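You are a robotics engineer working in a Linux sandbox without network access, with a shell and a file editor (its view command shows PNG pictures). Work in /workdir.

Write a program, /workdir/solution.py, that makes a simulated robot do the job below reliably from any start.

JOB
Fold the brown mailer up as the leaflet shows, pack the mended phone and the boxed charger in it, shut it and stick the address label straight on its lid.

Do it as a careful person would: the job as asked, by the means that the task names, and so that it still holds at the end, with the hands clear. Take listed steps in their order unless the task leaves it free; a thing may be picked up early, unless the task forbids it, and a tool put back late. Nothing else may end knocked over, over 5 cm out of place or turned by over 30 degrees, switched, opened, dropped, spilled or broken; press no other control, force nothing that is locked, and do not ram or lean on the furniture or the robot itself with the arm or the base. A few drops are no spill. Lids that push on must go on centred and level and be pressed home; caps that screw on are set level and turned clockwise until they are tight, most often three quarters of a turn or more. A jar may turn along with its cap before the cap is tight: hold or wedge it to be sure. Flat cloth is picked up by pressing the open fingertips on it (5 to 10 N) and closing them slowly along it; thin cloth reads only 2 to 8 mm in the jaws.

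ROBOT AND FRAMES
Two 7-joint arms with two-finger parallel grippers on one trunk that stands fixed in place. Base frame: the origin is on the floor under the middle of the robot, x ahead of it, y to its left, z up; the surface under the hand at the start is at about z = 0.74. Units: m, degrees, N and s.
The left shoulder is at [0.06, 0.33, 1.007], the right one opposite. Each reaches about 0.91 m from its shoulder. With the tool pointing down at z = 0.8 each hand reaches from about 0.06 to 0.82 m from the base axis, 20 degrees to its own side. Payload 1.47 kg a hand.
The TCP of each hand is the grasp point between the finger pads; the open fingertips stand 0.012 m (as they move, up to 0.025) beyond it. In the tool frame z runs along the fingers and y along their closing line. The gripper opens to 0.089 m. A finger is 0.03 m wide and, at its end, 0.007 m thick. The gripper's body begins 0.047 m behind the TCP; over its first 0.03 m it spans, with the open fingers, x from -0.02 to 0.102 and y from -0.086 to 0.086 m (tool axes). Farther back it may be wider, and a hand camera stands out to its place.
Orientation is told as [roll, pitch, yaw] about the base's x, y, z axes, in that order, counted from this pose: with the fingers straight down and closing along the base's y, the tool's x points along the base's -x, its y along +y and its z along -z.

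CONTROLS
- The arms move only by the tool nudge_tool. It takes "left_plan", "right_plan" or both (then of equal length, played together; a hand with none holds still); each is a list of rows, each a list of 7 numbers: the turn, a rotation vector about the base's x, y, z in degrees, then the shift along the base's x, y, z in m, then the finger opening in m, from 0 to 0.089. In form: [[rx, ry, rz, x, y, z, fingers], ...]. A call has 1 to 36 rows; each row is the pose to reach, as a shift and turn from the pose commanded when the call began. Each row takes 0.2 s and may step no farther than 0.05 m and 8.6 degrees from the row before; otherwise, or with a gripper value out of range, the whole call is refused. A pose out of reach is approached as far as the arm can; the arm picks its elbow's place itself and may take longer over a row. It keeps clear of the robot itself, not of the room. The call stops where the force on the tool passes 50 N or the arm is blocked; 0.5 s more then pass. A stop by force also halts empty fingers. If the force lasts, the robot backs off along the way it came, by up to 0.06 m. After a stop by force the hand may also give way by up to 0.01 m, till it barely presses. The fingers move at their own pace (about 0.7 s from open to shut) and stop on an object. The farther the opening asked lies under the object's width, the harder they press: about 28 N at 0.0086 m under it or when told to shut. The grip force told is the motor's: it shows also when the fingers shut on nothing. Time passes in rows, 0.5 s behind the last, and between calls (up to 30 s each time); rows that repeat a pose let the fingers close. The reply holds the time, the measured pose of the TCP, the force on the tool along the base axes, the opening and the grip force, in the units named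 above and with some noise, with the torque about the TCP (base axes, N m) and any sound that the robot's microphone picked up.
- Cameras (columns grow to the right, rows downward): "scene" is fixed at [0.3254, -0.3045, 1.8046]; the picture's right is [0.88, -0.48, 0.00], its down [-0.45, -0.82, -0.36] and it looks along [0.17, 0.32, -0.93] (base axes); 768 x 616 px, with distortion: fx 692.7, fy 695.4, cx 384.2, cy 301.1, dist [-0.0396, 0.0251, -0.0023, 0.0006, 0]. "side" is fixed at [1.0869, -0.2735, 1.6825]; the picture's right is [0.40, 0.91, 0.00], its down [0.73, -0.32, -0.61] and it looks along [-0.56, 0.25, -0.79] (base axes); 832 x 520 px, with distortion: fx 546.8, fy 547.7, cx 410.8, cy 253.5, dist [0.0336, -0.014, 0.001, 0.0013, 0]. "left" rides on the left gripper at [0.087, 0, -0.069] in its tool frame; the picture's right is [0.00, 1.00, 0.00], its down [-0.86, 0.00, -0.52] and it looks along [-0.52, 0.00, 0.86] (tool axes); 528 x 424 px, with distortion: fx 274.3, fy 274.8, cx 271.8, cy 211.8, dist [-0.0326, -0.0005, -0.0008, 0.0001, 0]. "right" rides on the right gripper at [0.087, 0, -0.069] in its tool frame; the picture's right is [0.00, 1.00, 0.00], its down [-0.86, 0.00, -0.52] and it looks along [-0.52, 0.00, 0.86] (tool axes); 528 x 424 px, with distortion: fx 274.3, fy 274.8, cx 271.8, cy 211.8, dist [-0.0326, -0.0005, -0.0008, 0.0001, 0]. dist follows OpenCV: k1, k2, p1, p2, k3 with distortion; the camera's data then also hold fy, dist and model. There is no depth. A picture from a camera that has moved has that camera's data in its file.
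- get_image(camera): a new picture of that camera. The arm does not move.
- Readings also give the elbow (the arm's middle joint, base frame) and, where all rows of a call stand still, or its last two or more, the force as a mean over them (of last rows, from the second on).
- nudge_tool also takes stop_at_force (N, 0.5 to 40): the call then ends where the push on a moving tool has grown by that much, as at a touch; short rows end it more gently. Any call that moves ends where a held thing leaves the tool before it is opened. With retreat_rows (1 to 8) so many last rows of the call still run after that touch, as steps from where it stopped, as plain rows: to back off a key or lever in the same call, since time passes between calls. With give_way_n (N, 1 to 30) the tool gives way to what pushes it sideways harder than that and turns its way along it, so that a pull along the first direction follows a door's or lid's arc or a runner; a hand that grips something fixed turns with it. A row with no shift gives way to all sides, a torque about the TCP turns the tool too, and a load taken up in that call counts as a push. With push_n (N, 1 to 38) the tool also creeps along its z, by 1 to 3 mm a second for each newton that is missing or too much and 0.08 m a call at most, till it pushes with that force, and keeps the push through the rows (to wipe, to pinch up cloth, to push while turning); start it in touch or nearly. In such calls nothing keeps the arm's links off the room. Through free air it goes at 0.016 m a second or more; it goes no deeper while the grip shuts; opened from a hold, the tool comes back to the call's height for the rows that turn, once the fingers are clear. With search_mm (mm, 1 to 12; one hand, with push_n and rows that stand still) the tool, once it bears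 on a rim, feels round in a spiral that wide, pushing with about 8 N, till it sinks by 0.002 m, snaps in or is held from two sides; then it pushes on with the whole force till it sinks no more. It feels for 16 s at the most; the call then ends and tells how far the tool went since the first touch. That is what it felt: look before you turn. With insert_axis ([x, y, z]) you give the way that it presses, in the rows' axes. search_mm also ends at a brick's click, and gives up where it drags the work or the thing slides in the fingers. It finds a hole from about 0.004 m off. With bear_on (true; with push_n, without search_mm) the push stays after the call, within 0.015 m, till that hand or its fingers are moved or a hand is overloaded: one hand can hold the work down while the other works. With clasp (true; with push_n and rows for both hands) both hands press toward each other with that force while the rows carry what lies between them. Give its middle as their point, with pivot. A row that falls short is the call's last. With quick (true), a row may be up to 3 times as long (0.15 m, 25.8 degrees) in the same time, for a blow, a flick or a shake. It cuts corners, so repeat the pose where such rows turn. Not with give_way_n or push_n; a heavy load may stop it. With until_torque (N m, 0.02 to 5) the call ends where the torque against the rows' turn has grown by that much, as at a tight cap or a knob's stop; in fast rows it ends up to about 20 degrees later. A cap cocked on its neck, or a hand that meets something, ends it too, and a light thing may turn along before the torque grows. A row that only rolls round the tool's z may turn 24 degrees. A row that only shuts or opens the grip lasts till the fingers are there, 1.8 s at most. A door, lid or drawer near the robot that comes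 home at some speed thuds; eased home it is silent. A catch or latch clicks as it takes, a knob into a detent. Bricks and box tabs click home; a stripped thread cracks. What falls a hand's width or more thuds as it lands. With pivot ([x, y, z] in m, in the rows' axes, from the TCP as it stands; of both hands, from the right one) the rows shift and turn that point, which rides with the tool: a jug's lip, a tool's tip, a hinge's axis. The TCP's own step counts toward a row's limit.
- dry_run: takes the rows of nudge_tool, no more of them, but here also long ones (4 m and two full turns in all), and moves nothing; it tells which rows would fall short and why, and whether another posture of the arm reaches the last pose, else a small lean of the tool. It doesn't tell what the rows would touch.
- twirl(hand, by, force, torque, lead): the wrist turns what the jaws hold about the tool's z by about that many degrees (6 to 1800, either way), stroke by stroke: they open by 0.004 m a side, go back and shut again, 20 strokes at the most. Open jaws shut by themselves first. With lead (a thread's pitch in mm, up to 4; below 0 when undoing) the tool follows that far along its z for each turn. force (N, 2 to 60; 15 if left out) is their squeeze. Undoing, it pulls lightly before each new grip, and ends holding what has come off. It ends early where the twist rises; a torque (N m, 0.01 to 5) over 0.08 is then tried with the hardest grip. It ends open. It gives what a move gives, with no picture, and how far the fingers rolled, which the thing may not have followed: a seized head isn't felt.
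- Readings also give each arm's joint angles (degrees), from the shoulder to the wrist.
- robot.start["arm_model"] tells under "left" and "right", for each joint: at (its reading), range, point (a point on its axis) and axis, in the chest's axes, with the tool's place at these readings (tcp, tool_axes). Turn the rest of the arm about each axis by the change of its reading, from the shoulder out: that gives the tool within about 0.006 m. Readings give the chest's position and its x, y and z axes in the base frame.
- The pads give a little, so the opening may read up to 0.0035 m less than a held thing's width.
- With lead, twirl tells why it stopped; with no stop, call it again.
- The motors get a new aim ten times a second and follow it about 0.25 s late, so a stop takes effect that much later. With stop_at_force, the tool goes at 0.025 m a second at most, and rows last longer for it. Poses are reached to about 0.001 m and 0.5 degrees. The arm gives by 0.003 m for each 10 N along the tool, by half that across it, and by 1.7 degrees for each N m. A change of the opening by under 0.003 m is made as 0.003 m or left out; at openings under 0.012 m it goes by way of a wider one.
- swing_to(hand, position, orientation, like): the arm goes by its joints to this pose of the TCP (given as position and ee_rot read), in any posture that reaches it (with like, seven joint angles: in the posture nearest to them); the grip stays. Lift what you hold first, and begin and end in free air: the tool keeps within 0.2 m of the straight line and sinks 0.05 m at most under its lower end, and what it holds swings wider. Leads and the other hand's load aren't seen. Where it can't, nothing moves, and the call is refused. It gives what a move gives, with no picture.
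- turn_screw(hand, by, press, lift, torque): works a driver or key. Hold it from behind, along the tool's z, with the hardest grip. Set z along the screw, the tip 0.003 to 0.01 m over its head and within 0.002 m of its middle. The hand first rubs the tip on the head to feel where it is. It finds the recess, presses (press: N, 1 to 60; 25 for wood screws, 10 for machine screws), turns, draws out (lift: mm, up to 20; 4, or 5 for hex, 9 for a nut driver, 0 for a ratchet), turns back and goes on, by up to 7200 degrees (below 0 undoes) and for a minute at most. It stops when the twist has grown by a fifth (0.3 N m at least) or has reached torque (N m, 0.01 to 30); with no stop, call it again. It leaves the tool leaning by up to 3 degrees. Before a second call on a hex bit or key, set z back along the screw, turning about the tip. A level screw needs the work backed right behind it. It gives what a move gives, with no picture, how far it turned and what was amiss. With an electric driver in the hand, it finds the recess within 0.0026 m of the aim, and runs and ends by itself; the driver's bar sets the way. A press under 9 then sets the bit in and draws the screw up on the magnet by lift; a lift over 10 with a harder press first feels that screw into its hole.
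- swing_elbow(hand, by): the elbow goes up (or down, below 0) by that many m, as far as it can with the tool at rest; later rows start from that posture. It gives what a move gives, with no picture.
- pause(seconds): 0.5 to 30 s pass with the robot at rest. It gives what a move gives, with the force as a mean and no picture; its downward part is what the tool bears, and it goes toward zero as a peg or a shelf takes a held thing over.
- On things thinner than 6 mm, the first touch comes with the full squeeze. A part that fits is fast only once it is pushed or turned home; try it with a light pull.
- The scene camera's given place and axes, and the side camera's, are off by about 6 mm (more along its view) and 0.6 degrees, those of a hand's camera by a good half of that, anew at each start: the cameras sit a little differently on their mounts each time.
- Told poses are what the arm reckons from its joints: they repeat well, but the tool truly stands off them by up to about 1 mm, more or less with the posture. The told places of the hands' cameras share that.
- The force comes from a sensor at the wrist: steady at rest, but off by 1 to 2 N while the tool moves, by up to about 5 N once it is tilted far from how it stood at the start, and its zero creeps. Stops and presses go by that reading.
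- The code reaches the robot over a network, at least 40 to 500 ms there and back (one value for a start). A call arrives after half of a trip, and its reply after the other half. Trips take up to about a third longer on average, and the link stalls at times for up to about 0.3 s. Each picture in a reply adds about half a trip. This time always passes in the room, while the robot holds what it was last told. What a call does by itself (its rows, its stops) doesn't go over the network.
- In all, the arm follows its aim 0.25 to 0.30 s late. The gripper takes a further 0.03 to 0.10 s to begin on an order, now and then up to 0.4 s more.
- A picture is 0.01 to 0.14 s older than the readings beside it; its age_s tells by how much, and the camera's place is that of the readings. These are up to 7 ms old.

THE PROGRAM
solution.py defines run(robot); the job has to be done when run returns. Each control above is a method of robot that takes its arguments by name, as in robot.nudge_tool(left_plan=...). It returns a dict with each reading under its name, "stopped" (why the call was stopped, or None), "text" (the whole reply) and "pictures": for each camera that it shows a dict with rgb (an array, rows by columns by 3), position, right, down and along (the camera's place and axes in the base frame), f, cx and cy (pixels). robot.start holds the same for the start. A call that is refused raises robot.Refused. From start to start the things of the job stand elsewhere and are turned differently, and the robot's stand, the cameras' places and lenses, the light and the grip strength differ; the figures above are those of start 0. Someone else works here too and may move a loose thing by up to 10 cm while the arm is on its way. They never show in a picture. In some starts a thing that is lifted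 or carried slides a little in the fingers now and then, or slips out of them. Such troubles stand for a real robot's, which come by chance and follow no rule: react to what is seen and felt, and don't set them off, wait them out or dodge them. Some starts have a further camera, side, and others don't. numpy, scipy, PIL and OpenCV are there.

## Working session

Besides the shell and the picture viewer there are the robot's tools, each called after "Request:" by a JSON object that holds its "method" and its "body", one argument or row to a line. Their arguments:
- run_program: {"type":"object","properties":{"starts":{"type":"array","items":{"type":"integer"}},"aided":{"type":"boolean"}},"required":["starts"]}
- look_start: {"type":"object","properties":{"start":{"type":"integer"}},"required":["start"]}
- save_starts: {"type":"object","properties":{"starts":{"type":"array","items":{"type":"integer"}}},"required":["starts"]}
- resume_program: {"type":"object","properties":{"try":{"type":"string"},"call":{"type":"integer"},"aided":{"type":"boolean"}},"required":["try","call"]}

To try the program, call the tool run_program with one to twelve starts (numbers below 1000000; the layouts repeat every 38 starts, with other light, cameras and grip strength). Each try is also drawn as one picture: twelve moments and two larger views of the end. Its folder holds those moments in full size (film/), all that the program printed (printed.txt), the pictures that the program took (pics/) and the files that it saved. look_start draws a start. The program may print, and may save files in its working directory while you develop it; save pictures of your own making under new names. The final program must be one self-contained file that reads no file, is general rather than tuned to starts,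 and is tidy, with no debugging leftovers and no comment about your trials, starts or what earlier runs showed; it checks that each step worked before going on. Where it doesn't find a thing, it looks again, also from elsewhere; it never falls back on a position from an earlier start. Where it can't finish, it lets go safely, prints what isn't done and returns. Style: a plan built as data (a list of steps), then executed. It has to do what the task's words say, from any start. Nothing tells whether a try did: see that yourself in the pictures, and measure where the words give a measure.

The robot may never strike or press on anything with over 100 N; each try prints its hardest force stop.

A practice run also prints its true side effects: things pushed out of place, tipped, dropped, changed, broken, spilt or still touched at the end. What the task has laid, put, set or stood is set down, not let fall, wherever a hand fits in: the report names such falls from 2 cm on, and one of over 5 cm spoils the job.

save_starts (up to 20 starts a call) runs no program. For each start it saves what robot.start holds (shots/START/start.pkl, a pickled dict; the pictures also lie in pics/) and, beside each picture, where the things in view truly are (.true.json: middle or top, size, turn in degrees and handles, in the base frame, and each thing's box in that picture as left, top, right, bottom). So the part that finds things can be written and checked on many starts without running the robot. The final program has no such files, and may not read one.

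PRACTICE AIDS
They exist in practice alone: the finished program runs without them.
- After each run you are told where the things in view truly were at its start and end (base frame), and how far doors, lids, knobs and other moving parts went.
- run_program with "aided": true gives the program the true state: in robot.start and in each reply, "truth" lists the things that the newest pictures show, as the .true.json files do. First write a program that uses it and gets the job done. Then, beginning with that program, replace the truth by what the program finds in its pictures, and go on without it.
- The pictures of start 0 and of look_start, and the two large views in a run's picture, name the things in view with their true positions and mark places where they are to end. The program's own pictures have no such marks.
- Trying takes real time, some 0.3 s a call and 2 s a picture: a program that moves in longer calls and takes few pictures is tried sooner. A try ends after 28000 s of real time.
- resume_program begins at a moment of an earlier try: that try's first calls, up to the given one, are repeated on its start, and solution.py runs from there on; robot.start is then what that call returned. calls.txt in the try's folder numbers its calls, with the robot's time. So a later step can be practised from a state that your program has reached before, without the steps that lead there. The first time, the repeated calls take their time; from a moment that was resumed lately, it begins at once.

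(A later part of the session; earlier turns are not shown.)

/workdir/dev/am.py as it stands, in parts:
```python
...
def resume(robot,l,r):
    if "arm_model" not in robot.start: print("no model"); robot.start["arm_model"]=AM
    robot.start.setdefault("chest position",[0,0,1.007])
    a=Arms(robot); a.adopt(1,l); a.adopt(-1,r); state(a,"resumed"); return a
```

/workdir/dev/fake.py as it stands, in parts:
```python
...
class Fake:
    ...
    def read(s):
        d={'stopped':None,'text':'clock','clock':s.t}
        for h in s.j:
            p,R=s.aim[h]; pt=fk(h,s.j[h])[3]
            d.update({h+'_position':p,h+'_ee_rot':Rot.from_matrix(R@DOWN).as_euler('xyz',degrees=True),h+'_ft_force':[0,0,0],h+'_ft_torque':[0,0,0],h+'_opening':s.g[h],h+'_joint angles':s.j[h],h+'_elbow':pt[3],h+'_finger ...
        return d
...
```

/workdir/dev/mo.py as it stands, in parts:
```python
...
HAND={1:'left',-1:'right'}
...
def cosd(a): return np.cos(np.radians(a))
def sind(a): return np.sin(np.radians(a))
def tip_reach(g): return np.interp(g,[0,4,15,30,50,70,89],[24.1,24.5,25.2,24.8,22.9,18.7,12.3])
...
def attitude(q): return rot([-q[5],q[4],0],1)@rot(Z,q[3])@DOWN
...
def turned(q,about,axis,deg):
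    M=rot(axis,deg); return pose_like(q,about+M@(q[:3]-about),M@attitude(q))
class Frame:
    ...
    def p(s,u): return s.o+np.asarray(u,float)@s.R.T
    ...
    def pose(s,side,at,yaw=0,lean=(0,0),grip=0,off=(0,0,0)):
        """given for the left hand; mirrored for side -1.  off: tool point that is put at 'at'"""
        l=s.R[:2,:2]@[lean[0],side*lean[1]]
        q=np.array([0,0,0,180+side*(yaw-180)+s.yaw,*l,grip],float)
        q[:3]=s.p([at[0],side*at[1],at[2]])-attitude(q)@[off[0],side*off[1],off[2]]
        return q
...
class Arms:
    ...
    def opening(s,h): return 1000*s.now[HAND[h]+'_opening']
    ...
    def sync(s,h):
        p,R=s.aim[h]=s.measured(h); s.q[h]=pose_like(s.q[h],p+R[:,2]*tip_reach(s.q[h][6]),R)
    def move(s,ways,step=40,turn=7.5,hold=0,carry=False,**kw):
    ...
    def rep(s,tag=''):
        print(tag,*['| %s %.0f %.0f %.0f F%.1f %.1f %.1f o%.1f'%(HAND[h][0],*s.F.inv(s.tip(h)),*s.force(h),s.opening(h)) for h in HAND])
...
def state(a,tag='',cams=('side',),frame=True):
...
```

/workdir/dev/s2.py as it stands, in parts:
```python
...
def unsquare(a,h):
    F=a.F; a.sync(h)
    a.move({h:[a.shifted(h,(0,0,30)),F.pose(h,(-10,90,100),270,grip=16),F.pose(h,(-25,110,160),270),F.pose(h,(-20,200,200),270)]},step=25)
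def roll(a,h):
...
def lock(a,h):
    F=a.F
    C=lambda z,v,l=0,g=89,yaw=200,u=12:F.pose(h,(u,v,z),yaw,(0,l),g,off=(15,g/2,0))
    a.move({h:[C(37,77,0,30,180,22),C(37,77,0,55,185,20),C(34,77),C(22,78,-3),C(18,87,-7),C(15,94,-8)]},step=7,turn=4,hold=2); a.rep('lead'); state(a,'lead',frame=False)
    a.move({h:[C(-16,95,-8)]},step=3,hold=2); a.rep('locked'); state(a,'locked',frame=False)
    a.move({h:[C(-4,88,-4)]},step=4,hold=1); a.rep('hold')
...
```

```bash
cd /workdir; for r in 048 049 054 061 062; do echo == $r; grep -v "^  swing\|^   J" runs/${r}_start5/printed.txt | cut -c1-210 | head -60; done | sed 's/\[0\.[0-9]*, -\?0\.[0-9]*, 0\.[0-9]*\]//' | cut -c1-170 | head -130
```

```text
== 048
## resumed  -91.0 0 F=91 B=88 lid=-2 lfe=97 rfe=85 lbe=92 lo=29
arc | l -1 84 41 F-2.9 5.7 26.3 o17.1 | r 7 -139 87 F0.0 -0.8 -0.1 o44.4
## arc  -91.0 0 lfe=98 lbe=92 rbe=87 lo=29 ro=70 rt=5 ri=5
in | l -1 83 41 F-2.7 5.8 26.3 o17.1 | r 7 -90 67 F0.9 -3.3 1.4 o44.8
## in  -91.0 0 lfe=98 rfe=90 lbe=92 rbe=90 lo=29 ro=90 rt=23 ri=12
roll | l -1 83 41 F-2.4 5.2 26.0 o17.1 | r 7 -79 56 F-0.7 -2.4 3.9 o36.4
## roll  -91.0 0 lfe=98 rfe=90 lbe=92 rbe=90 lo=29 ro=90 rt=70 ri=23
roll | l -1 83 41 F-1.9 5.1 25.0 o17.1 | r 7 -81 46 F0.1 -1.4 4.8 o29.0
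## roll  -91.0 0 lfe=98 rfe=90 lbe=92 rbe=90 lo=29 ro=90 rt=71 ri=56
roll | l -1 83 41 F-2.2 5.0 25.8 o17.1 | r 7 -87 40 F-0.3 -1.9 4.1 o17.8
## roll  -91.0 0 lfe=98 rfe=90 lbe=92 rbe=90 lo=29 ro=90 rt=71 ri=89
pinch | l -1 83 41 F-2.5 5.0 25.9 o17.1 | r 6 -89 37 F1.5 2.4 0.1 o16.4
## pinched  -91.0 0 lfe=98 rfe=89 lbe=92 rbe=89 lo=29 ro=89 rt=73 ri=94
pinch | l -1 83 41 F-1.7 4.6 25.4 o17.1 | r 5 -90 37 F-1.6 1.5 0.1 o13.3
## pinched  -91.0 0 lfe=98 rfe=89 lbe=92 rbe=89 lo=29 ro=89 rt=73 ri=99
== 049
## resumed  -91.0 0 lfe=98 rfe=89 lbe=92 rbe=89 lo=29 ro=89 rt=73 ri=99
pinch 37 9 | l -1 83 41 F-1.9 4.2 25.6 o17.1 | r 6 -89 37 F0.4 2.2 1.1 o12.3
## pinched  -91.0 0 lfe=98 rfe=89 lbe=92 rbe=89 lo=29 ro=90 rt=71 ri=103
pinch 33 9 | l -1 83 41 F-1.6 4.1 25.1 o17.1 | r 6 -89 37 F-2.0 0.8 7.3 o11.9
## pinched  -91.0 0 lfe=98 rfe=90 lbe=92 rbe=89 lo=29 ro=90 rt=71 ri=103
pinch 33 6 | l -1 83 41 F-1.2 3.9 24.9 o17.1 | r 6 -90 37 F-1.2 -1.0 7.6 o9.1
## pinched  -92.0 0 lfe=98 rfe=90 lbe=92 rbe=90 lo=29 ro=90 rt=69 ri=111
pinch 28 6 | l -1 83 41 F-1.1 3.8 24.7 o17.1 | r 8 -90 34 F-2.5 -2.4 11.1 o9.1
## pinched  -92.0 0 lfe=98 rfe=90 lbe=92 rbe=90 lo=29 ro=90 rt=69 ri=111
pinch 24 6 | l -1 83 41 F-1.3 3.8 24.6 o17.1 | r 8 -90 30 F-1.0 -1.5 11.6 o9.1
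## pinched  -92.0 0 lfe=98 rfe=90 lbe=92 rbe=90 lo=29 ro=90 rt=69 ri=111
open | l -1 82 41 F-1.2 2.5 24.4 o17.1 | r 6 -91 33 F0.9 0.7 1.1 o39.9
## open  -92.0 0 lfe=99 rfe=89 lbe=92 rbe=89 lo=29 ro=88 rt=59 ri=93
== 054
## resumed  -91.0 0 lfe=98 rfe=90 lbe=92 rbe=90 lo=29 ro=90 ri=23
press | l -1 84 41 F-2.2 4.8 25.5 o17.1 | r 6 -88 47 F-2.1 -1.0 11.8 o30.1
    gf 5.5 {'ro': 89.2, 'rt': 98.5, 'ri': 15.7}
flat 50 | l -1 84 41 F-1.8 4.8 25.3 o17.1 | r 7 -86 47 F-1.2 -0.8 9.6 o25.9
    gf 4.5 {'ro': 89.4, 'rt': 99.0, 'ri': 26.0}
flat 40 | l -1 83 41 F-1.8 4.6 25.4 o17.1 | r 7 -86 45 F0.2 0.2 6.4 o22.7
    gf 3.6 {'ro': 89.5, 'rt': 98.9, 'ri': 39.3}
flat 30 | l -1 83 41 F-1.7 4.6 25.5 o17.1 | r 7 -86 42 F0.2 0.2 6.1 o20.6
    gf 3.0 {'ro': 89.5, 'rt': 98.9, 'ri': 49.2}
flat 20 | l -1 83 41 F-1.7 4.3 25.3 o17.1 | r 7 -86 39 F0.0 0.4 4.7 o18.5
    gf 2.5 {'ro': 89.5, 'rt': 98.7, 'ri': 58.0}
flat 12 | l -1 83 41 F-1.5 4.4 25.0 o17.1 | r 7 -87 38 F-1.0 0.6 7.5 o17.1
    gf 6.4 {'ro': 89.4, 'rt': 98.7, 'ri': 61.3}
flat 6 | l -0 83 41 F-1.6 4.4 25.0 o17.1 | r 7 -87 38 F-2.3 -0.9 9.6 o17.5
    gf 13.0 {'ro': 89.4, 'rt': 98.8, 'ri': 61.3}
c0 | l -0 83 41 F-1.1 4.1 24.7 o17.1 | r 7 -87 38 F-2.4 -0.3 11.7 o17.5
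    gf 13.6 {'ro': 89.3, 'rt': 98.6, 'ri': 61.6}
c5 | l -0 83 41 F-0.9 4.4 24.6 o17.1 | r 7 -87 37 F-6.3 -3.1 15.4 o18.9
    gf 16.5 {'ro': 89.4, 'rt': 98.3, 'ri': 62.1}
c9 | l -0 83 41 F-1.0 4.5 25.2 o17.1 | r 10 -88 37 F-3.1 -3.7 16.1 o20.3
    gf 17.7 {'ro': 89.1, 'ri': 62.5}
c13 | l -0 84 41 F-1.5 5.2 24.9 o16.8 | r 13 -88 38 F-2.2 -4.2 17.8 o22.0
    gf 20.5 {'ro': 89.0, 'rt': 97.9, 'ri': 63.1}
open | l -0 83 41 F-1.1 3.5 24.7 o17.1 | r 6 -88 36 F-0.3 0.7 0.6 o40.3
    gf 0.4 {'ro': 88.2, 'rt': 90.8, 'ri': 51.2}
== 061
## resumed  -92.0 0 F=91 B=88 lfe=99 lbe=92 rbe=90 lo=29 ro=90 rt=68 ri=111
z18 v87 | l -1 83 41 F-1.1 2.0 24.3 o17.1 | r -15 -124 19 F-1.0 2.9 -1.4 o88.9
      {'ro': 90.0, 'rt': 68.3, 'ri': 111.7}
z14 v92 | l -1 83 41 F-2.5 3.3 26.8 o17.5 | r -14 -124 20 F-0.1 6.5 1.2 o89.2
     at [ 23. 258.  66.] df [0.9 3.6 2.6] {'ro': 90.0, 'rt': 68.3, 'ri': 111.7}
z4 v94 | l -1 82 41 F-1.6 1.7 26.0 o17.5 | r -12 -125 15 F-1.1 5.9 9.3 o89.2
     at [ 21. -38.  66.] df [-0.1  3.  10.7] {'ro': 90.0, 'rt': 68.9, 'ri': 111.1}
z-3 v94 | l -1 82 41 F-1.4 2.0 25.6 o17.5 | r -11 -125 10 F-1.7 5.0 14.1 o89.2
     at [ 16. -70.  66.] df [-0.7  2.1 15.5] {'ro': 90.0, 'rt': 69.2, 'ri': 110.8}
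z-9 v94 | l -1 82 41 F-1.0 1.5 25.7 o17.1 | r -10 -124 9 F-5.5 1.6 25.4 o88.9
     at [ -1. -91.  66.] df [-4.5 -1.3 26.8] {'ro': 89.9, 'rt': 70.4, 'ri': 109.4}
  note: ['heard: click']
z-15 v94 | l -1 82 41 F-0.6 1.7 25.3 o17.5 | r -10 -123 7 F-7.6 1.2 31.7 o88.9
     at [-12. -94.  66.] df [-6.6 -1.7 33.1] {'ro': 89.5, 'rt': 94.8, 'ri': 84.8}
z-15 v90 | l -1 82 41 F-0.8 1.6 25.2 o17.5 | r -10 -121 5 F-7.3 0.2 33.3 o88.9
     at [-16. -99.  66.] df [-6.3 -2.7 34.7] {'ro': 89.6, 'rt': 94.9, 'ri': 84.7}
back | l -1 83 41 F-1.5 2.6 26.4 o17.5 | r -14 -112 22 F0.1 -3.6 0.2 o88.9
     at [ 27. -61.  66.] df [ 1.1 -6.5  1.6] {'ro': 89.6, 'rt': 94.7, 'ri': 84.7}
== 062
## resumed  -92.0 0 F=91 B=88 lfe=98 lbe=92 rbe=89 lo=29 ro=90 rt=95 ri=85
hold | l -1 84 41 F-1.3 1.8 25.9 o17.5 | r -12 -120 6 F-0.5 -0.2 14.0 o88.9
## released  -92.0 0 F=90 B=88 lid=-2 lfe=85 rbe=89 ro=90 rt=95 ri=85
## entry  -92.0 0 F=90 B=88 rfe=89 rbe=89 ro=90 rt=95 ri=85 rw=-2
in | l 6 91 67 F0.4 3.0 2.1 o44.8 | r -12 -120 6 F-1.4 0.2 14.5 o88.9
## in  -92.0 0 lfe=90 rfe=89 lbe=90 rbe=89 lo=90 lt=22 li=12 ro=90 rt=95 ri=85
roll | l 7 85 40 F-0.3 -0.2 4.4 o18.9 | r -12 -120 6 F-1.3 0.3 14.4 o88.9
## roll  -92.0 0 F=90 B=88 lfe=90 lbe=90 rbe=89 lo=90 lt=99 li=56 ro=90 rt=95 ri=85
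lead | l -13 116 33 F-2.4 -15.1 17.6 o89.2 | r -12 -118 6 F0.9 4.9 12.6 o88.9
## lead  -92.0 0 F=90 lfe=89 lbe=89 rbe=89 lo=89 lt=98 li=63 ro=90 rt=95 ri=85 lw=4 rw=-3
  stopped: stopped in row 12 (left hand): the force on the tool passed its limit at 51 N (the readings are from after the stop); the commanded pose is now the measured on
Traceback (most recent call last):
  File "solution.py", line 297, in run
    unsquare(a,1); state(a,'released',('side','scene')); roll(a,1); lock(a,1); a.joints()
                                                                    ~~~~^^^^^
  File "solution.py", line 277, in lock
    a.move({h:[C(-16,95,-8)]},step=3,hold=2); a.rep('locked'); state(a,'locked',frame=False)
    ~~~~~~^^^^^^^^^^^^^^^^^^^^^^^^^^^^^^^^^^
  File "solution.py", line 76, in move
    if 'blocked' in why or 'limit' in why: raise RuntimeError(why)
                                           ^^^^^^^^^^^^^^^^^^^^^^^
RuntimeError: stopped in row 12 (left hand): the force on the tool passed its limit at 51 N (the readings are from after the stop); the commanded pose is now the measured
```

```bash
cd /workdir
cat > dev/x.py <<'E'
def clamp(a,h):
    F=a.F
    a.move({h:[F.pose(h,(6,90,37),180,grip=13),F.pose(h,(6,90,36),180,grip=0),F.pose(h,(6,90,32),180,grip=0)]},step=4,hold=3); a.rep('clamp')
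def run(robot):
    a=resume(robot,270,180); F=a.F
    a.q[1][6]=16; a.q[-1][6]=13
    def st(tag):
        a.rep(tag); state(a,'',('side','scene'),frame=False); print('    ',{k:round(v,1) for k,v in a.A.items() if k in('F','B','lt','li','lo','rt','ri','ro')},a.T['brown mailer'].get('tilt'))
    clamp(a,-1); st('clamped')
    unsquare(a,1); st('released')
    roll(a,1); st('rolled')
    if a.A.get('lt',0)>80: return
    lock(a,1); st('L locked')
    lock(a,-1); st('R locked')
    for h in HAND: a.sync(h)
    C=lambda h,z,v,l=0,g=89,yaw=200,u=12:F.pose(h,(u,v,z),yaw,(0,l),g,off=(15,g/2,0))
    a.move({h:[C(h,20,78),C(h,40,76),C(h,90,76),C(h,160,120)] for h in HAND},step=15); st('free')
E
dev/mk
```

```text
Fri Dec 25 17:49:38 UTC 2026
```

Request:
{"method": "resume_program", "body": {
  "try": "048_start5",
  "call": 163,
  "aided": true
}}

```text
start 5: the program ran to its end; ended at 298 s after 16 calls; force stops 0; side effects: post box flap is still touched; post box right side is still touched; post box right inner is still touched; post box left side is still touched; post box left inner is still touched; picture: runs/065_start5/film.png
truly, at the start (base frame, m): brown mailer middle [0.543, 0.072, 0.741], turned -89.0 degrees; mended phone middle [0.687, -0.282, 0.754], turned 139.0 degrees; brown mailer inside top [0.547, 0.072, 0.743], turned -89.0 degrees; boxed charger middle [0.764, -0.194, 0.756], turned 139.0 degrees; address label middle [0.672, 0.381, 0.815], turned -55.0 degrees; brown mailer left front ear middle [0.461, 0.183, 0.741], turned to -0.0 degrees (shut 90.0, open 0.0); brown mailer front wall middle [0.461, 0.071, 0.741], turned to 0.0 degrees (shut 90.0, open 0.0); brown mailer left outer wall middle [0.541, 0.196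, 0.741], turned to -0.0 degrees (shut 90.0, open 0.0); brown mailer left wall top middle [0.541, 0.229, 0.741], turned to -0.0 degrees (shut 90.0, open 0.0); brown mailer left inner wall middle [0.54, 0.262, 0.741], turned to -0.0 degrees (shut 90.0, open 0.0); brown mailer left back ear middle [0.622, 0.185, 0.741], turned to 0.0 degrees (shut 90.0, open 0.0); brown mailer right front ear middle [0.463, -0.042, 0.741], turned to -0.0 degrees (shut 90.0, open 0.0); brown mailer back wall middle [0.625, 0.073, 0.741], turned to -0.0 degrees (shut 90.0, open 0.0); brown mailer right outer wall middle [0.544, -0.052, 0.741], turned to -0.0 degrees (shut 90.0, open 0.0); brown mailer right wall top middle [0.544, -0.086, 0.741], turned to -0.0 degrees (shut 90.0, open 0.0); brown mailer left lid wing middle [0.704, 0.178, 0.741], turned to 0.0 degrees (shut 90.0, open 0.0)
truly, at the end (base frame, m): brown mailer middle [0.462, -0.004, 0.741], turned -92.0 degrees; mended phone middle [0.687, -0.282, 0.754], turned 139.0 degrees; brown mailer inside top [0.466, -0.004, 0.743], turned -92.0 degrees; boxed charger middle [0.764, -0.194, 0.756], turned 139.0 degrees; address label middle [0.672, 0.381, 0.815], turned -55.0 degrees; brown mailer right wall top middle [0.46, -0.094, 0.804], turned to 69.2 degrees (shut 90.0, open 0.0); brown mailer left wall top middle [0.464, 0.085, 0.802], turned to 98.0 degrees (shut 90.0, open 0.0); brown mailer right inner wall middle [0.46, -0.091, 0.775], turned to 110.9 degrees (shut 90.0, open 0.0); brown mailer right outer wall middle [0.46, -0.097, 0.772], turned to 90.0 degrees (shut 90.0, open 0.0); brown mailer left inner wall middle [0.464, 0.069, 0.775], turned to 54.7 degrees (shut 90.0, open 0.0); brown mailer left outer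 wall middle [0.465, 0.089, 0.772], turned to 90.4 degrees (shut 90.0, open 0.0); brown mailer right back ear middle [0.491, -0.095, 0.772], turned to 89.5 degrees (shut 90.0, open 0.0); brown mailer left back ear middle [0.496, 0.085, 0.772], turned to 90.0 degrees (shut 90.0, open 0.0); brown mailer left front ear middle [0.436, 0.086, 0.77], turned to 90.0 degrees (shut 90.0, open 0.0); brown mailer right lid wing middle [0.52, -0.11, 0.852], turned to 1.0 degrees (shut 90.0, open 0.0); brown mailer left lid wing middle [0.527, 0.098, 0.852], turned to -1.4 degrees (shut 90.0, open 0.0)
truly, parts that move: brown mailer left front ear turns from 90 (shut) to 0 (open) degrees: -0 at the start, -0 to 98.2 on the way, 90 at the end; brown mailer front wall turns from 90 (shut) to 0 (open) degrees: 0 at the start, 0 to 91.4 on the way, 91.2 at the end; brown mailer left outer wall turns from 90 (shut) to 0 (open) degrees: -0 at the start, -0 to 90.4 on the way, 90.4 at the end; brown mailer left wall top turns from 90 (shut) to 0 (open) degrees: -0 at the start, -0 to 98 on the way, 98 at the end; brown mailer left inner wall turns from 90 (shut) to 0 (open) degrees: -0 at the start, -0 to 54.8 on the way, 54.7 at the end; brown mailer left back ear turns from 90 (shut) to 0 (open) degrees: 0 at the start, 0 to 92.1 on the way, 90 at the end; brown mailer right front ear turns from 90 (shut) to 0 (open) degrees: -0 at the start, -0 to -0 on the way, -0 at the end; brown mailer back wall turns from 90 (shut) to 0 (open) degrees: -0 at the start, -0 to 87.6 on the way, 87.5 at the end
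## resumed [0.459, -0.004, 0.741] -91.0 0 F=91 lfe=98 lbe=92 rbe=89 lo=29 ro=89 rt=73 ri=99
clamp | l -1 83 41 F-0.9 3.9 24.5 o17.1 | r 7 -90 37 F-5.4 -2.3 12.2 o9.1
clamped | l -1 83 41 F-0.9 3.9 24.5 o17.1 | r 7 -90 37 F-5.4 -2.3 12.2 o9.1
     {'F': 91.4, 'lo': 29.2, 'lt': 0.2, 'li': -0.0, 'ro': 90.0, 'rt': 69.2, 'ri': 110.9} 0
released | l -28 202 186 F-0.6 0.4 0.3 o0.0 | r 8 -89 37 F-3.1 -1.3 11.1 o9.1
     {'F': 91.3, 'B': 87.6, 'li': -0.0, 'ro': 90.0, 'rt': 69.0, 'ri': 111.0} 0
  swing l 3.8s [  7  -1 -11 134  47  61 -34] off11 err0.3 zmin150 lidzone 0 elb0.33 
## entry [0.461, -0.004, 0.742] -91.0 0 F=91 B=88 rbe=90 ro=90 rt=69 ri=111
in | l 6 89 67 F-0.6 2.7 1.9 o44.8 | r 9 -89 37 F-2.1 -0.6 10.1 o9.1
## in [0.462, -0.004, 0.742] -91.0 0 lfe=90 lbe=90 rbe=90 lo=90 lt=25 li=12 ro=90 rt=69 ri=111
roll | l 7 85 41 F0.5 2.3 5.2 o19.9 | r 9 -90 37 F-1.9 -0.7 10.0 o9.1
## roll [0.462, -0.004, 0.741] -92.0 0 lfe=90 lbe=90 rbe=90 lo=90 lt=98 li=55 ro=90 rt=69 ri=111
rolled | l 7 85 41 F0.5 2.3 5.2 o19.9 | r 9 -90 37 F-1.9 -0.7 10.0 o9.1
     {'lo': 90.4, 'lt': 98.0, 'li': 54.7, 'ro': 90.0, 'rt': 69.2, 'ri': 110.8} 0
```

```bash
cd /workdir; awk '/^def roll/,/^def lock|^def run/' runs/048_start5/solution.py | head -30; tail -22 runs/048_start5/solution.py; tail -16 runs/054_start5/solution.py;  grep -v "^  swing\|^   J" runs/056_start5/printed.txt | cut -c1-150 | head -24; tail -14 runs/056_start5/solution.py
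```

```text
def roll(a,h):
    F=a.F; U=6
    def R(P,O):
        P,O=np.array(P,float),np.array(O,float); d=P-O
        return F.pose(h,(U,*(P+O)/2),180,(0,np.degrees(np.arctan2(d[1],-d[0]))),np.hypot(*d))
    top=lambda f,r=30:(93.3-r*sind(f),62.5+r*cosd(f))
    L=lambda v,z,lean,g:F.pose(h,(U,v+g/2*cosd(lean),z-g/2*sind(lean)),180,(0,lean),g)
    a.swing(h,L(215,150,40,0))
    a.move({h:[L(235,100,40,0),L(228,32,40,0)]})
    a.move({h:[L(*p) for p in ((208,35,40,0),(196,56,42,0),(174,82,48,10),(152,99,54,25),(128,106,60,45))]},step=15,hold=1); a.rep('arc'); state(a,'arc',frame=False)
    a.move({h:[L(104,96,60,45),L(78,86,60,45)]},step=10,hold=1); a.rep('in'); state(a,'in',frame=False)
    for way in ([R(top(60),(95,45)),R(top(90),(95,45))],[R(top(105),(95,41)),R(top(120),(95,39))],[R(top(135,31),(95,38)),R(top(148,29),(95,38))]):
        a.move({h:way},step=5,turn=5,hold=1); a.rep('roll'); state(a,'roll',frame=False)
    a.joints()
    P=lambda z,g=0:F.pose(h,(U,90,z),180,(0,0),g)
    for g in (16,12.5):
        a.move({h:[P(37,g)]},hold=3); a.rep('pinch'); state(a,'pinched',frame=False)
def run(robot):
    a.move({h:[L(104,96,60,45),L(78,86,60,45)]},step=10,hold=1); a.rep('in'); state(a,'in',frame=False)
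    for way in ([R(top(60),(95,45)),R(top(90),(95,45))],[R(top(105),(95,41)),R(top(120),(95,39))],[R(top(135,31),(95,38)),R(top(148,29),(95,38))]):
        a.move({h:way},step=5,turn=5,hold=1); a.rep('roll'); state(a,'roll',frame=False)
    a.joints()
    P=lambda z,g=0:F.pose(h,(U,90,z),180,(0,0),g)
    for g in (16,12.5):
        a.move({h:[P(37,g)]},hold=3); a.rep('pinch'); state(a,'pinched',frame=False)
def run(robot):
    a=Arms(robot); edge=EDGE
    park(a); drag(a,Frame(edge+80,0,0))
    raise_base(a); lay_base(a); bend_back(a); fold_front(a); slide(a,-1,Frame(edge+28,-20,0))
    ears(a,1); raise_flap(a,1); base_free(a,-1); base_hold(a,1,0,36); slide(a,1,Frame(edge+28,0,0))
    ears(a,-1); raise_flap(a,-1); base_free(a,1)
    square(a,1); roll(a,-1)
AM={'left': {'at': [40.02, -13.32, -13.68, 117.51, -3.23, 75.45, -152.52], 'point': [[0.06, 0.33, 0.0], [0.06, 0.33, 0.0], [0.0083, 0.3734, 0.2851], [0.0543, 0.351, 0.2969], [0.3676, 0.1928, 0.2858], [0.3676, 0.1928, 0.2858], [0.435, 0.1577, 0.1888]], 'axis': [[0.0, 0.0, -1.0], [0.6431, 0.7658, 0.0], [0.1764, -0.1481, -0.9731], [0.4486, 0.8921, -0.0545], [-0.8586, 0.447, 0.251], [0.4618, 0.887, 0.0], [-0.0001, 0.0001, 1.0]], 'tcp': [0.4351, 0.1577, 0.039], 'tool_axes': [[-1.0, 0.0004, -0.0001], [0.0004, 1.0, -0.0001], [0.0001, -0.0001, -1.0]]}, 'right': {'at': [-13.29, 8.3, -30.28, 95.51, 4.27, 77.35, 135.74], 'point': [[0.06, -0.33, 0.0], [0.06, -0.33, 0.0], [0.1012, -0.3397, 0.2899], [0.1387, -0.3758, 0.2834], [0.3943, -0.6166, 0.2838], [0.3943, -0.6166, 0.2838], [0.4487, -0.6697, 0.1868]], 'axis': [[0.0, 0.0, 1.0], [0.2299, 0.9732, 0.0], [0.1405, -0.0332, 0.9895], [0.6841, 0.7258, -0.0728], [0.699, -0.6808, -0.2191], [0.6977, 0.7164, -0.0001], [-0.0001, -0.0001, -1.0]], 'tcp': [0.4487, -0.6697, 0.037], 'tool_axes':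 [[-1.0, -0.0002, 0.0001], [-0.0002, 1.0, -0.0001], [-0.0001, -0.0001, -1.0]]}}
def resume(robot,l,r):
    if "arm_model" not in robot.start: print("no model"); robot.start["arm_model"]=AM
    robot.start.setdefault("chest position",[0,0,1.007])
    a=Arms(robot); a.adopt(1,l); a.adopt(-1,r); state(a,"resumed"); return a
def run(robot):
    a=resume(robot,270,170); edge=430
    roll(a,-1)
    def R(P,O):
        P,O=np.array(P,float),np.array(O,float); d=P-O
        return F.pose(h,(U,*(P+O)/2),180,(0,np.degrees(np.arctan2(d[1],-d[0]))),np.hypot(*d))
    def flat(l,r,dl,back=95.3,dz=0):
        ax=np.array([sind(l),cosd(l)]); c=np.array([-cosd(l),sind(l)])
        P=np.array([86.4,61.9-dz])+(1.5-dl*sind(l))*c-r*ax; g=(back-P[0])/cosd(l)
        return R(P,P-g*c)
    a.move({h:[R((72,67),(95,43)),R((82,67),(95,41)),R((82,55),(95,31))]},step=4,turn=4,hold=2); st('press')
    for l,r,dl in ((50,11,5),(40,14,5),(30,18,5),(20,22,5),(12,25,5),(6,27,5)):
        a.move({h:[flat(l,r,dl)]},step=3,turn=4,hold=2); st('flat %d'%l)
    C=lambda z,g,l,v:F.pose(h,(U,v,z),180,(0,l),g)
    a.move({h:[C(33,13,0,89)]},step=3,turn=4,hold=2); st('c0')
    a.move({h:[C(31,13,-5,90.5)]},step=3,turn=3,hold=2); st('c5')
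    a.move({h:[C(29,13,-9,92)]},step=3,turn=3,hold=2); st('c9')
    a.move({h:[C(27,13,-13,93.5)]},step=3,turn=3,hold=2); st('c13')
    a.move({h:[C(37,13,0,90),C(37,40,0,88)]},step=5,hold=4); st('open')
## resumed [0.459, -0.004, 0.741] -91.0 0 F=91 lfe=98 lbe=92 rbe=89 lo=29 ro=89 rt=73 ri=99
open | l -1 83 41 F-1.6 4.5 25.4 o17.1 | r 9 -89 38 F-0.1 1.0 1.9 o26.2
    gf 0.5 {'F': 91.4, 'ro': 88.2, 'rt': 67.6, 'ri': 89.5, 'rw': 1.1}
z30 | l -1 83 41 F-1.9 4.2 25.3 o17.1 | r 9 -88 30 F0.8 0.8 1.4 o26.2
    gf 0.5 {'B': 87.8, 'ro': 88.5, 'rt': 66.8, 'ri': 93.5, 'rw': 1.1}
z24 | l -1 83 41 F-1.7 4.0 25.3 o17.1 | r 9 -87 24 F-0.2 -0.3 1.8 o26.2
    gf 0.3 {'B': 87.8, 'ro': 88.6, 'rt': 66.6, 'ri': 95.1, 'rw': 1.0}
z18 | l -1 83 41 F-1.4 4.0 24.8 o17.1 | r 12 -85 22 F-0.3 -1.9 6.6 o26.2
    gf 0.5 {'B': 87.8, 'ro': 88.5, 'rt': 66.1, 'ri': 94.7, 'rw': 1.0}
v78 | l -1 83 41 F-1.5 3.8 25.0 o17.1 | r 10 -90 22 F1.3 1.7 1.3 o26.2
    gf 0.7 {'B': 87.8, 'ro': 89.1, 'rt': 66.0, 'ri': 101.1, 'rw': 0.9}
v82 | l -1 83 41 F-1.4 3.7 24.8 o17.1 | r 10 -95 21 F-0.4 1.0 1.3 o26.2
    gf 0.3 {'F': 91.4, 'ro': 89.6, 'rt': 67.1, 'ri': 106.9, 'rw': 0.9}
v84 | l -1 83 41 F-1.3 3.3 24.9 o17.1 | r 9 -97 20 F0.5 1.3 -0.1 o26.2
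    gf 1.1 {'F': 91.4, 'ro': 89.8, 'rt': 67.4, 'ri': 109.4, 'rw': 0.9}
v86 | l -1 83 41 F-1.1 3.1 24.5 o17.1 | r 9 -99 20 F-0.9 1.5 -0.3 o26.2
    gf 0.7 {'F': 91.4, 'ro': 90.0, 'rt': 67.9, 'ri': 111.7, 'rw': 0.9}
v88 | l -1 83 41 F-1.2 3.0 24.8 o17.1 | r 9 -100 20 F-0.8 3.7 0.4 o26.9
    gf 1.9 {'F': 91.4, 'ro': 90.1, 'rt': 68.0, 'ri': 112.0, 'rw': 0.9}
v90 | l -1 82 41 F-0.9 2.4 24.4 o17.1 | r 9 -100 20 F0.0 5.5 0.1 o27.3
    gf 3.2 {'F': 91.4, 'ro': 90.1, 'rt': 67.9, 'ri': 112.0, 'rw': 0.9}
back | l -1 82 41 F-1.0 2.6 24.8 o17.1 | r 9 -90 26 F0.2 0.2 0.6 o50.4
    gf 0.2 {'B': 87.8, 'ro': 87.4, 'rt': 57.2, 'ri': 92.8, 'rw': 0.9}
    a=Arms(robot); a.adopt(1,l); a.adopt(-1,r); state(a,"resumed"); return a
def run(robot):
    a=resume(robot,270,180); h=-1; F=a.F; U=9
    a.q[1][6]=16; a.q[h][6]=a.opening(h)
    def st(tag):
        a.rep(tag); gf=a.now['right_finger_force']; state(a,'',('side',),frame=False); print('    gf',gf,{k:round(v,1) for k,v in a.A.items() if k in('F','B','rt','ri','ro','lid','rw')})
    C=lambda z,v,g=26,l=0:F.pose(h,(U,v+g/2,z),180,(0,l),g)
    a.move({h:[C(37,76)]},step=3,hold=3); st('open')
    for z,v in ((30,74.5),(24,73),(18,72),(13,71)):
        a.move({h:[C(z,v)]},step=3,hold=2); st('z%d'%z)
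        if a.force(h)[2]>5: z+=3; break
    for v in (78,82,84,86,88,90):
        a.move({h:[C(z-(v-78)*.15,v)]},step=1,hold=2); st('v%d'%v)
    a.move({h:[C(z,80),C(z+5,65,50)]},step=5,hold=3); st('back')
```

```bash
cd /workdir; tail -4 runs/065_start5/calls.txt
cat > dev/x.py <<'E'
def run(robot):
    a=resume(robot,180,180); F=a.F; h=1; U=6
    a.q[1][6]=a.opening(1); a.q[-1][6]=0
    def st(tag):
        a.rep(tag); gf=a.now['left_finger_force']; state(a,'',('side',),frame=False); print('    gf',gf,{k:round(v,1) for k,v in a.A.items() if k in('lt','li','lo','lw','lid')})
    O=lambda z,g,l,v=95.3:F.pose(h,(U,v,z),180,(0,l),g,off=(0,-g/2,0))
    a.move({h:[O(42,45,4),O(52,82,8)]},step=4,hold=2); st('open')
    a.move({h:[O(52,70,8)]},step=2,hold=2); st('g70')
    a.move({h:[O(52,60,8)]},step=2,hold=2); st('g60')
    a.move({h:[O(38,58,8)]},step=3,hold=2); st('drag')
    a.move({h:[O(26,56,10)]},step=3,hold=2); st('drag')
    a.move({h:[O(24,48,14)]},step=2,hold=2); st('slide')
    a.move({h:[O(28,36,14)]},step=2,hold=2); st('slide')
    a.move({h:[O(34,24,8)]},step=2,hold=2); st('slide')
    a.move({h:[O(36,12,0)]},step=2,hold=2); st('pinch')
E
dev/mk
```

```text
176 297.7 s nudge_tool
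177 297.8 s get_image
178 297.8 s get_image
179 297.9 s get_image
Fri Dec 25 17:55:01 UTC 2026
```

Request:
{"method": "resume_program", "body": {
  "try": "065_start5",
  "call": 179,
  "aided": true
}}

```text
start 5: the program ran to its end; ended at 316 s after 19 calls; force stops 0; side effects: post box left dust is still touched; post box right side is still touched; post box right inner is still touched; post box left side is still touched; post box left roll is still touched; post box left inner is still touched; picture: runs/066_start5/film.png
truly, at the start (base frame, m): brown mailer middle [0.543, 0.072, 0.741], turned -89.0 degrees; mended phone middle [0.687, -0.282, 0.754], turned 139.0 degrees; brown mailer inside top [0.547, 0.072, 0.743], turned -89.0 degrees; boxed charger middle [0.764, -0.194, 0.756], turned 139.0 degrees; address label middle [0.672, 0.381, 0.815], turned -55.0 degrees; brown mailer left front ear middle [0.461, 0.183, 0.741], turned to -0.0 degrees (shut 90.0, open 0.0); brown mailer front wall middle [0.461, 0.071, 0.741], turned to 0.0 degrees (shut 90.0, open 0.0); brown mailer left outer wall middle [0.541, 0.196, 0.741], turned to -0.0 degrees (shut 90.0, open 0.0); brown mailer left wall top middle [0.541, 0.229, 0.741], turned to -0.0 degrees (shut 90.0, open 0.0); brown mailer left inner wall middle [0.54, 0.262, 0.741], turned to -0.0 degrees (shut 90.0, open 0.0); brown mailer left back ear middle [0.622, 0.185, 0.741], turned to 0.0 degrees (shut 90.0, open 0.0); brown mailer right front ear middle [0.463, -0.042, 0.741], turned to -0.0 degrees (shut 90.0, open 0.0); brown mailer back wall middle [0.625, 0.073, 0.741], turned to -0.0 degrees (shut 90.0, open 0.0); brown mailer right outer wall middle [0.544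, -0.052, 0.741], turned to -0.0 degrees (shut 90.0, open 0.0); brown mailer right wall top middle [0.544, -0.086, 0.741], turned to -0.0 degrees (shut 90.0, open 0.0); brown mailer left lid wing middle [0.704, 0.178, 0.741], turned to 0.0 degrees (shut 90.0, open 0.0)
truly, at the end (base frame, m): brown mailer middle [0.463, 0.0, 0.747], turned -92.0 degrees; mended phone middle [0.687, -0.282, 0.754], turned 139.0 degrees; brown mailer inside top [0.467, 0.0, 0.749], turned -92.0 degrees; boxed charger middle [0.764, -0.194, 0.756], turned 139.0 degrees; address label middle [0.672, 0.381, 0.815], turned -55.0 degrees; brown mailer right wall top middle [0.46, -0.093, 0.804], turned to 69.2 degrees (shut 90.0, open 0.0); brown mailer left inner wall middle [0.465, 0.084, 0.813], turned to 104.8 degrees (shut 90.0, open 0.0); brown mailer left outer wall middle [0.466, 0.103, 0.782], turned to 67.6 degrees (shut 90.0, open 0.0); brown mailer right inner wall middle [0.461, -0.089, 0.775], turned to 110.8 degrees (shut 90.0, open 0.0); brown mailer right outer wall middle [0.46, -0.095, 0.772], turned to 90.4 degrees (shut 90.0, open 0.0); brown mailer left back ear middle [0.497, 0.084, 0.783], turned to 96.6 degrees (shut 90.0, open 0.0); brown mailer left wall top middle [0.466, 0.113, 0.814], turned to 12.6 degrees (shut 90.0, open 0.0); brown mailer left front ear middle [0.436, 0.09, 0.782], turned to 87.4 degrees (shut 90.0, open 0.0); brown mailer right lid wing middle [0.517, -0.113, 0.851], turned to 1.0 degrees (shut 90.0, open 0.0); brown mailer left lid wing middle [0.524, 0.095, 0.864], turned to -0.0 degrees (shut 90.0, open 0.0); brown mailer back wall middle [0.517, -0.003, 0.778], turned to 85.7 degrees (shut 90.0, open 0.0)
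truly, parts that move: brown mailer left front ear turns from 90 (shut) to 0 (open) degrees: -0 at the start, -0 to 98.2 on the way, 87.4 at the end; brown mailer front wall turns from 90 (shut) to 0 (open) degrees: 0 at the start, 0 to 91.4 on the way, 89.4 at the end; brown mailer left outer wall turns from 90 (shut) to 0 (open) degrees: -0 at the start, -0 to 90.4 on the way, 67.6 at the end; brown mailer left wall top turns from 90 (shut) to 0 (open) degrees: -0 at the start, -0.9 to 98 on the way, 12.6 at the end; brown mailer left inner wall turns from 90 (shut) to 0 (open) degrees: -0 at the start, -0 to 117.3 on the way, 104.8 at the end; brown mailer left back ear turns from 90 (shut) to 0 (open) degrees: 0 at the start, 0 to 96.6 on the way, 96.6 at the end; brown mailer right front ear turns from 90 (shut) to 0 (open) degrees: -0 at the start, -0 to -0 on the way, -0 at the end; brown mailer back wall turns from 90 (shut) to 0 (open) degrees: -0 at the start, -0 to 87.6 on the way, 85.7 at the end
## resumed [0.462, -0.004, 0.741] -92.0 0 lfe=90 lbe=90 rbe=90 lo=90 lt=98 li=55 ro=90 rt=69 ri=111
open | l 6 57 56 F0.3 5.3 1.9 o82.3 | r 7 -92 37 F-2.2 -3.4 10.6 o9.5
    gf 0.9 {'lo': 82.9, 'lt': 52.5, 'li': 25.5, 'lw': -1.4}
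g70 | l 5 61 54 F-1.0 1.5 -0.8 o70.3 | r 7 -91 37 F-1.3 -2.4 10.1 o9.1
    gf 1.5 {'lo': 85.8, 'lt': 52.0, 'li': 26.7, 'lw': -1.4}
g60 | l 5 68 54 F-0.7 3.3 0.3 o66.5 | r 7 -91 37 F-1.0 -3.0 10.2 o9.1
    gf 16.9 {'lo': 79.7, 'lt': 32.0, 'li': 55.3, 'lw': -1.4}
drag | l 6 68 47 F-4.4 4.2 10.6 o66.5 | r 7 -91 37 F0.2 -1.1 9.1 o9.1
    gf 17.4 {'lo': 80.9, 'lt': 33.9, 'li': 55.3, 'lw': -1.4}
drag | l 6 69 35 F-3.7 4.0 9.2 o62.3 | r 7 -91 37 F0.2 -1.4 9.1 o9.1
    gf 16.8 {'lo': 79.2, 'lt': 2.9, 'li': 97.6, 'lw': -1.3}
slide | l 7 76 34 F-3.9 6.8 8.3 o62.3 | r 8 -91 37 F0.1 -1.6 9.1 o9.1
    gf 26.9 {'lo': 71.3, 'lt': -0.9, 'li': 107.1, 'lw': -1.2}
slide | l 6 80 33 F-0.1 1.8 0.6 o62.3 | r 7 -91 37 F-0.3 -2.2 9.6 o9.1
    gf 26.2 {'lo': 66.9, 'lt': -0.9, 'li': 111.3, 'lw': -1.2}
slide | l 5 84 38 F0.2 -1.4 0.8 o62.6 | r 8 -91 37 F-0.5 -2.0 9.6 o10.1
    gf 26.2 {'lo': 64.6, 'lt': -0.8, 'li': 117.3, 'lw': -0.6}
pinch | l 5 87 39 F-0.6 -5.5 0.5 o61.9 | r 7 -88 37 F0.2 2.4 7.9 o10.1
    gf 26.1 {'lo': 67.6, 'lt': 12.6, 'li': 104.8, 'lw': -0.0}
```

```bash
cd /workdir
cat > dev/x.py <<'E'
def gripped(q,g):
    q=q.copy(); q[:3]+=attitude(q)[:,2]*(tip_reach(g)-tip_reach(q[6])); q[6]=g; return q
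def run(robot):
    a=resume(robot,180,180); F=a.F; h=1; U=6
    a.q[1][6]=a.opening(1); a.q[-1][6]=0
    def st(tag):
        a.rep(tag); gf=a.now['left_finger_force']; state(a,'',('side',),frame=False); print('    gf',gf,{k:round(v,1) for k,v in a.A.items() if k in('lt','li','lo','lw','lid','F')},a.T['brown mailer'].get('tilt'))
    def R(P,O):
        P,O=np.array(P,float),np.array(O,float); d=P-O
        return F.pose(h,(U,*(P+O)/2),180,(0,np.degrees(np.arctan2(d[1],-d[0]))),np.hypot(*d))
    top=lambda f,r=30:(93.3-r*sind(f),62.5+r*cosd(f))
    Wl=lambda l,s,g:F.pose(h,(U,93.3+s*sind(l)+1.5*cosd(l),1.5+s*cosd(l)-1.5*sind(l)),180,(0,l),g,off=(0,-g/2,0))
    l=26
    a.move({h:[Wl(2,42,45),Wl(8,50,80),Wl(l,54,80)]},step=8,hold=1); st('open')
    q=gripped(Wl(l,54,63),48)
    a.move({h:[Wl(l,54,68),q]},step=3,hold=4); st('squeeze')
    hinge=F.p((U,h*(93.3+68*sind(l)),1.5+68*cosd(l)))
    a.move({h:[turned(q,hinge,F.R@X,h*d) for d in (8,16,24,31)]},hold=1); st('turn')
    q=gripped(a.q[h],80)
    a.move({h:[q]},hold=3); st('open')
    a.move({h:[Wl(20,54,82),R(top(68,75),(95,50)),R(top(45,66),(95,48)),R(top(45,45),(95,46))]},step=12,hold=1); st('over')
    a.move({h:[R(top(75,44),(95,45)),R(top(100,41),(95,43))]},step=8,hold=1); st('push')
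    a.move({h:[R(top(120,37),(95,40)),R(top(135,33),(95,38)),R(top(146,30),(95,38))]},step=6,turn=6,hold=1); st('push')
    if a.A.get('lt',0)>80: return
    lock(a,1); st('L locked')
    lock(a,-1); st('R locked')
    for h in HAND: a.sync(h)
    C=lambda h,z,v,l=0,g=89,yaw=200,u=12:F.pose(h,(u,v,z),yaw,(0,l),g,off=(15,g/2,0))
    a.move({h:[C(h,20,78),C(h,40,76),C(h,90,76),C(h,160,120)] for h in HAND},step=15); state(a,'free',('side','scene'))
E
dev/mk
```

```text
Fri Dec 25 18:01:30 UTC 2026
```

Request:
{"method": "resume_program", "body": {
  "try": "065_start5",
  "call": 179,
  "aided": true
}}

```text
start 5: the program ran to its end; ended at 314 s after 15 calls; force stops 0; side effects: post box lid is still touched; post box right side is still touched; post box right inner is still touched; post box left side is still touched; post box left inner is still touched; picture: runs/067_start5/film.png
truly, at the start (base frame, m): brown mailer middle [0.543, 0.072, 0.741], turned -89.0 degrees; mended phone middle [0.687, -0.282, 0.754], turned 139.0 degrees; brown mailer inside top [0.547, 0.072, 0.743], turned -89.0 degrees; boxed charger middle [0.764, -0.194, 0.756], turned 139.0 degrees; address label middle [0.672, 0.381, 0.815], turned -55.0 degrees; brown mailer left front ear middle [0.461, 0.183, 0.741], turned to -0.0 degrees (shut 90.0, open 0.0); brown mailer front wall middle [0.461, 0.071, 0.741], turned to 0.0 degrees (shut 90.0, open 0.0); brown mailer left outer wall middle [0.541, 0.196, 0.741], turned to -0.0 degrees (shut 90.0, open 0.0); brown mailer left wall top middle [0.541, 0.229, 0.741], turned to -0.0 degrees (shut 90.0, open 0.0); brown mailer left inner wall middle [0.54, 0.262, 0.741], turned to -0.0 degrees (shut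 90.0, open 0.0); brown mailer left back ear middle [0.622, 0.185, 0.741], turned to 0.0 degrees (shut 90.0, open 0.0); brown mailer right front ear middle [0.463, -0.042, 0.741], turned to -0.0 degrees (shut 90.0, open 0.0); brown mailer back wall middle [0.625, 0.073, 0.741], turned to -0.0 degrees (shut 90.0, open 0.0); brown mailer right outer wall middle [0.544, -0.052, 0.741], turned to -0.0 degrees (shut 90.0, open 0.0); brown mailer right wall top middle [0.544, -0.086, 0.741], turned to -0.0 degrees (shut 90.0, open 0.0); brown mailer left lid wing middle [0.704, 0.178, 0.741], turned to 0.0 degrees (shut 90.0, open 0.0)
truly, at the end (base frame, m): brown mailer middle [0.463, -0.004, 0.742], turned -92.0 degrees; mended phone middle [0.687, -0.282, 0.754], turned 139.0 degrees; boxed charger middle [0.764, -0.194, 0.756], turned 139.0 degrees; address label middle [0.672, 0.381, 0.815], turned -55.0 degrees; brown mailer right wall top middle [0.46, -0.094, 0.804], turned to 69.0 degrees (shut 90.0, open 0.0); brown mailer left wall top middle [0.465, 0.087, 0.803], turned to 80.2 degrees (shut 90.0, open 0.0); brown mailer left inner wall middle [0.465, 0.074, 0.776], turned to 82.3 degrees (shut 90.0, open 0.0); brown mailer left outer wall middle [0.465, 0.09, 0.772], turned to 88.6 degrees (shut 90.0, open 0.0); brown mailer right outer wall middle [0.46, -0.098, 0.772], turned to 90.0 degrees (shut 90.0, open 0.0); brown mailer right back ear middle [0.492, -0.095, 0.773], turned to 89.5 degrees (shut 90.0, open 0.0); brown mailer left back ear middle [0.497, 0.085, 0.773], turned to 89.2 degrees (shut 90.0, open 0.0); brown mailer left front ear middle [0.435, 0.087, 0.772], turned to 89.3 degrees (shut 90.0, open 0.0); brown mailer right lid wing middle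 [0.523, -0.11, 0.852], turned to 1.0 degrees (shut 90.0, open 0.0); brown mailer left lid wing middle [0.53, 0.098, 0.852], turned to -1.4 degrees (shut 90.0, open 0.0); brown mailer back wall middle [0.517, -0.006, 0.772], turned to 84.2 degrees (shut 90.0, open 0.0); brown mailer front wall middle [0.41, -0.003, 0.772], turned to 87.6 degrees (shut 90.0, open 0.0)
truly, parts that move: brown mailer left front ear turns from 90 (shut) to 0 (open) degrees: -0 at the start, -0 to 89.3 on the way, 89.3 at the end; brown mailer front wall turns from 90 (shut) to 0 (open) degrees: 0 at the start, 0 to 90.5 on the way, 87.6 at the end; brown mailer left outer wall turns from 90 (shut) to 0 (open) degrees: -0 at the start, -0 to 90.4 on the way, 88.6 at the end; brown mailer left wall top turns from 90 (shut) to 0 (open) degrees: -0 at the start, -0 to 98 on the way, 80.2 at the end; brown mailer left inner wall turns from 90 (shut) to 0 (open) degrees: -0 at the start, -0 to 82.4 on the way, 82.3 at the end; brown mailer left back ear turns from 90 (shut) to 0 (open) degrees: 0 at the start, 0 to 90 on the way, 89.2 at the end; brown mailer right front ear turns from 90 (shut) to 0 (open) degrees: -0 at the start, -0 to 89.6 on the way, 89.5 at the end; brown mailer back wall turns from 90 (shut) to 0 (open) degrees: -0 at the start, -0 to 85.6 on the way, 84.2 at the end
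## resumed [0.462, -0.004, 0.741] -92.0 0 F=90 B=86 lbe=90 rbe=90 lo=90 lt=98 li=55 ro=90 rt=69
open | l 5 83 64 F-0.5 0.4 0.1 o79.4 | r 7 -90 37 F-1.6 -1.2 10.1 o9.1
    gf 0.7 {'lo': 61.7, 'lt': 52.1, 'li': 25.4, 'lw': -1.4} 0
squeeze | l 5 91 60 F-1.3 2.2 0.4 o61.9 | r 7 -90 37 F-1.3 -1.1 9.9 o9.1
    gf 28.1 {'lo': 61.7, 'lt': 1.4, 'li': 79.3, 'lw': -1.4} 0
turn | l 5 96 43 F-0.3 0.6 0.5 o61.9 | r 7 -90 37 F-1.3 -0.7 9.6 o9.1
    gf 28.0 {'F': 88.0, 'lo': 59.9, 'lt': 31.8, 'li': 80.9, 'lw': -1.4} 0
open | l 5 95 48 F-0.7 0.9 0.7 o79.4 | r 7 -90 37 F-1.0 -0.5 9.4 o9.1
    gf 0.0 {'F': 88.0, 'lid': -1.3, 'lo': 50.6, 'lt': 32.6, 'li': 43.8, 'lw': -1.4} 0
over | l 5 79 68 F-0.7 0.8 0.8 o58.8 | r 7 -90 37 F-0.5 -0.6 9.0 o9.1
    gf 0.2 {'lo': 86.9, 'lt': 31.6, 'li': 43.2, 'lw': -1.4} 0
push | l 6 76 47 F0.2 1.1 1.6 o44.1 | r 7 -90 37 F-0.8 -0.8 9.3 o9.1
    gf 1.0 {'F': 87.6, 'lo': 86.6, 'lt': 56.3, 'li': 57.8, 'lw': -1.4} 0
push | l 6 87 36 F0.6 2.0 3.0 o18.9 | r 7 -90 37 F-0.8 -0.8 9.3 o9.1
    gf 0.8 {'F': 87.6, 'lid': -1.3, 'lo': 88.6, 'lt': 80.2, 'li': 82.3, 'lw': -1.4} 0
```

```bash
cd /workdir
python3 - <<'E'
s=open('/workdir/dev/x.py').read()
i=s.index("    l=26"); j=s.index("    a.move({h:[R(top(75,44)")
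s=s[:i]+'''    l=12
    a.move({h:[Wl(4,36,30),Wl(l,30,50),Wl(l,30,65)]},step=4,hold=2); st('catch')
    q=gripped(Wl(l,30,57),44)
    a.move({h:[Wl(l,30,60),q]},step=3,hold=4); st('squeeze')
    a.move({h:[Wl(l,30,60),Wl(l,31,80)]},step=5,hold=1); st('open')
    a.move({h:[Wl(20,52,82),R(top(68,75),(95,50)),R(top(45,66),(95,48)),R(top(45,45),(95,46))]},step=12,hold=1); st('over')
'''+s[j:]
open('/workdir/dev/x.py','w').write(s)
E
dev/mk
```

```text
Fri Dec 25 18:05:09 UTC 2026
```

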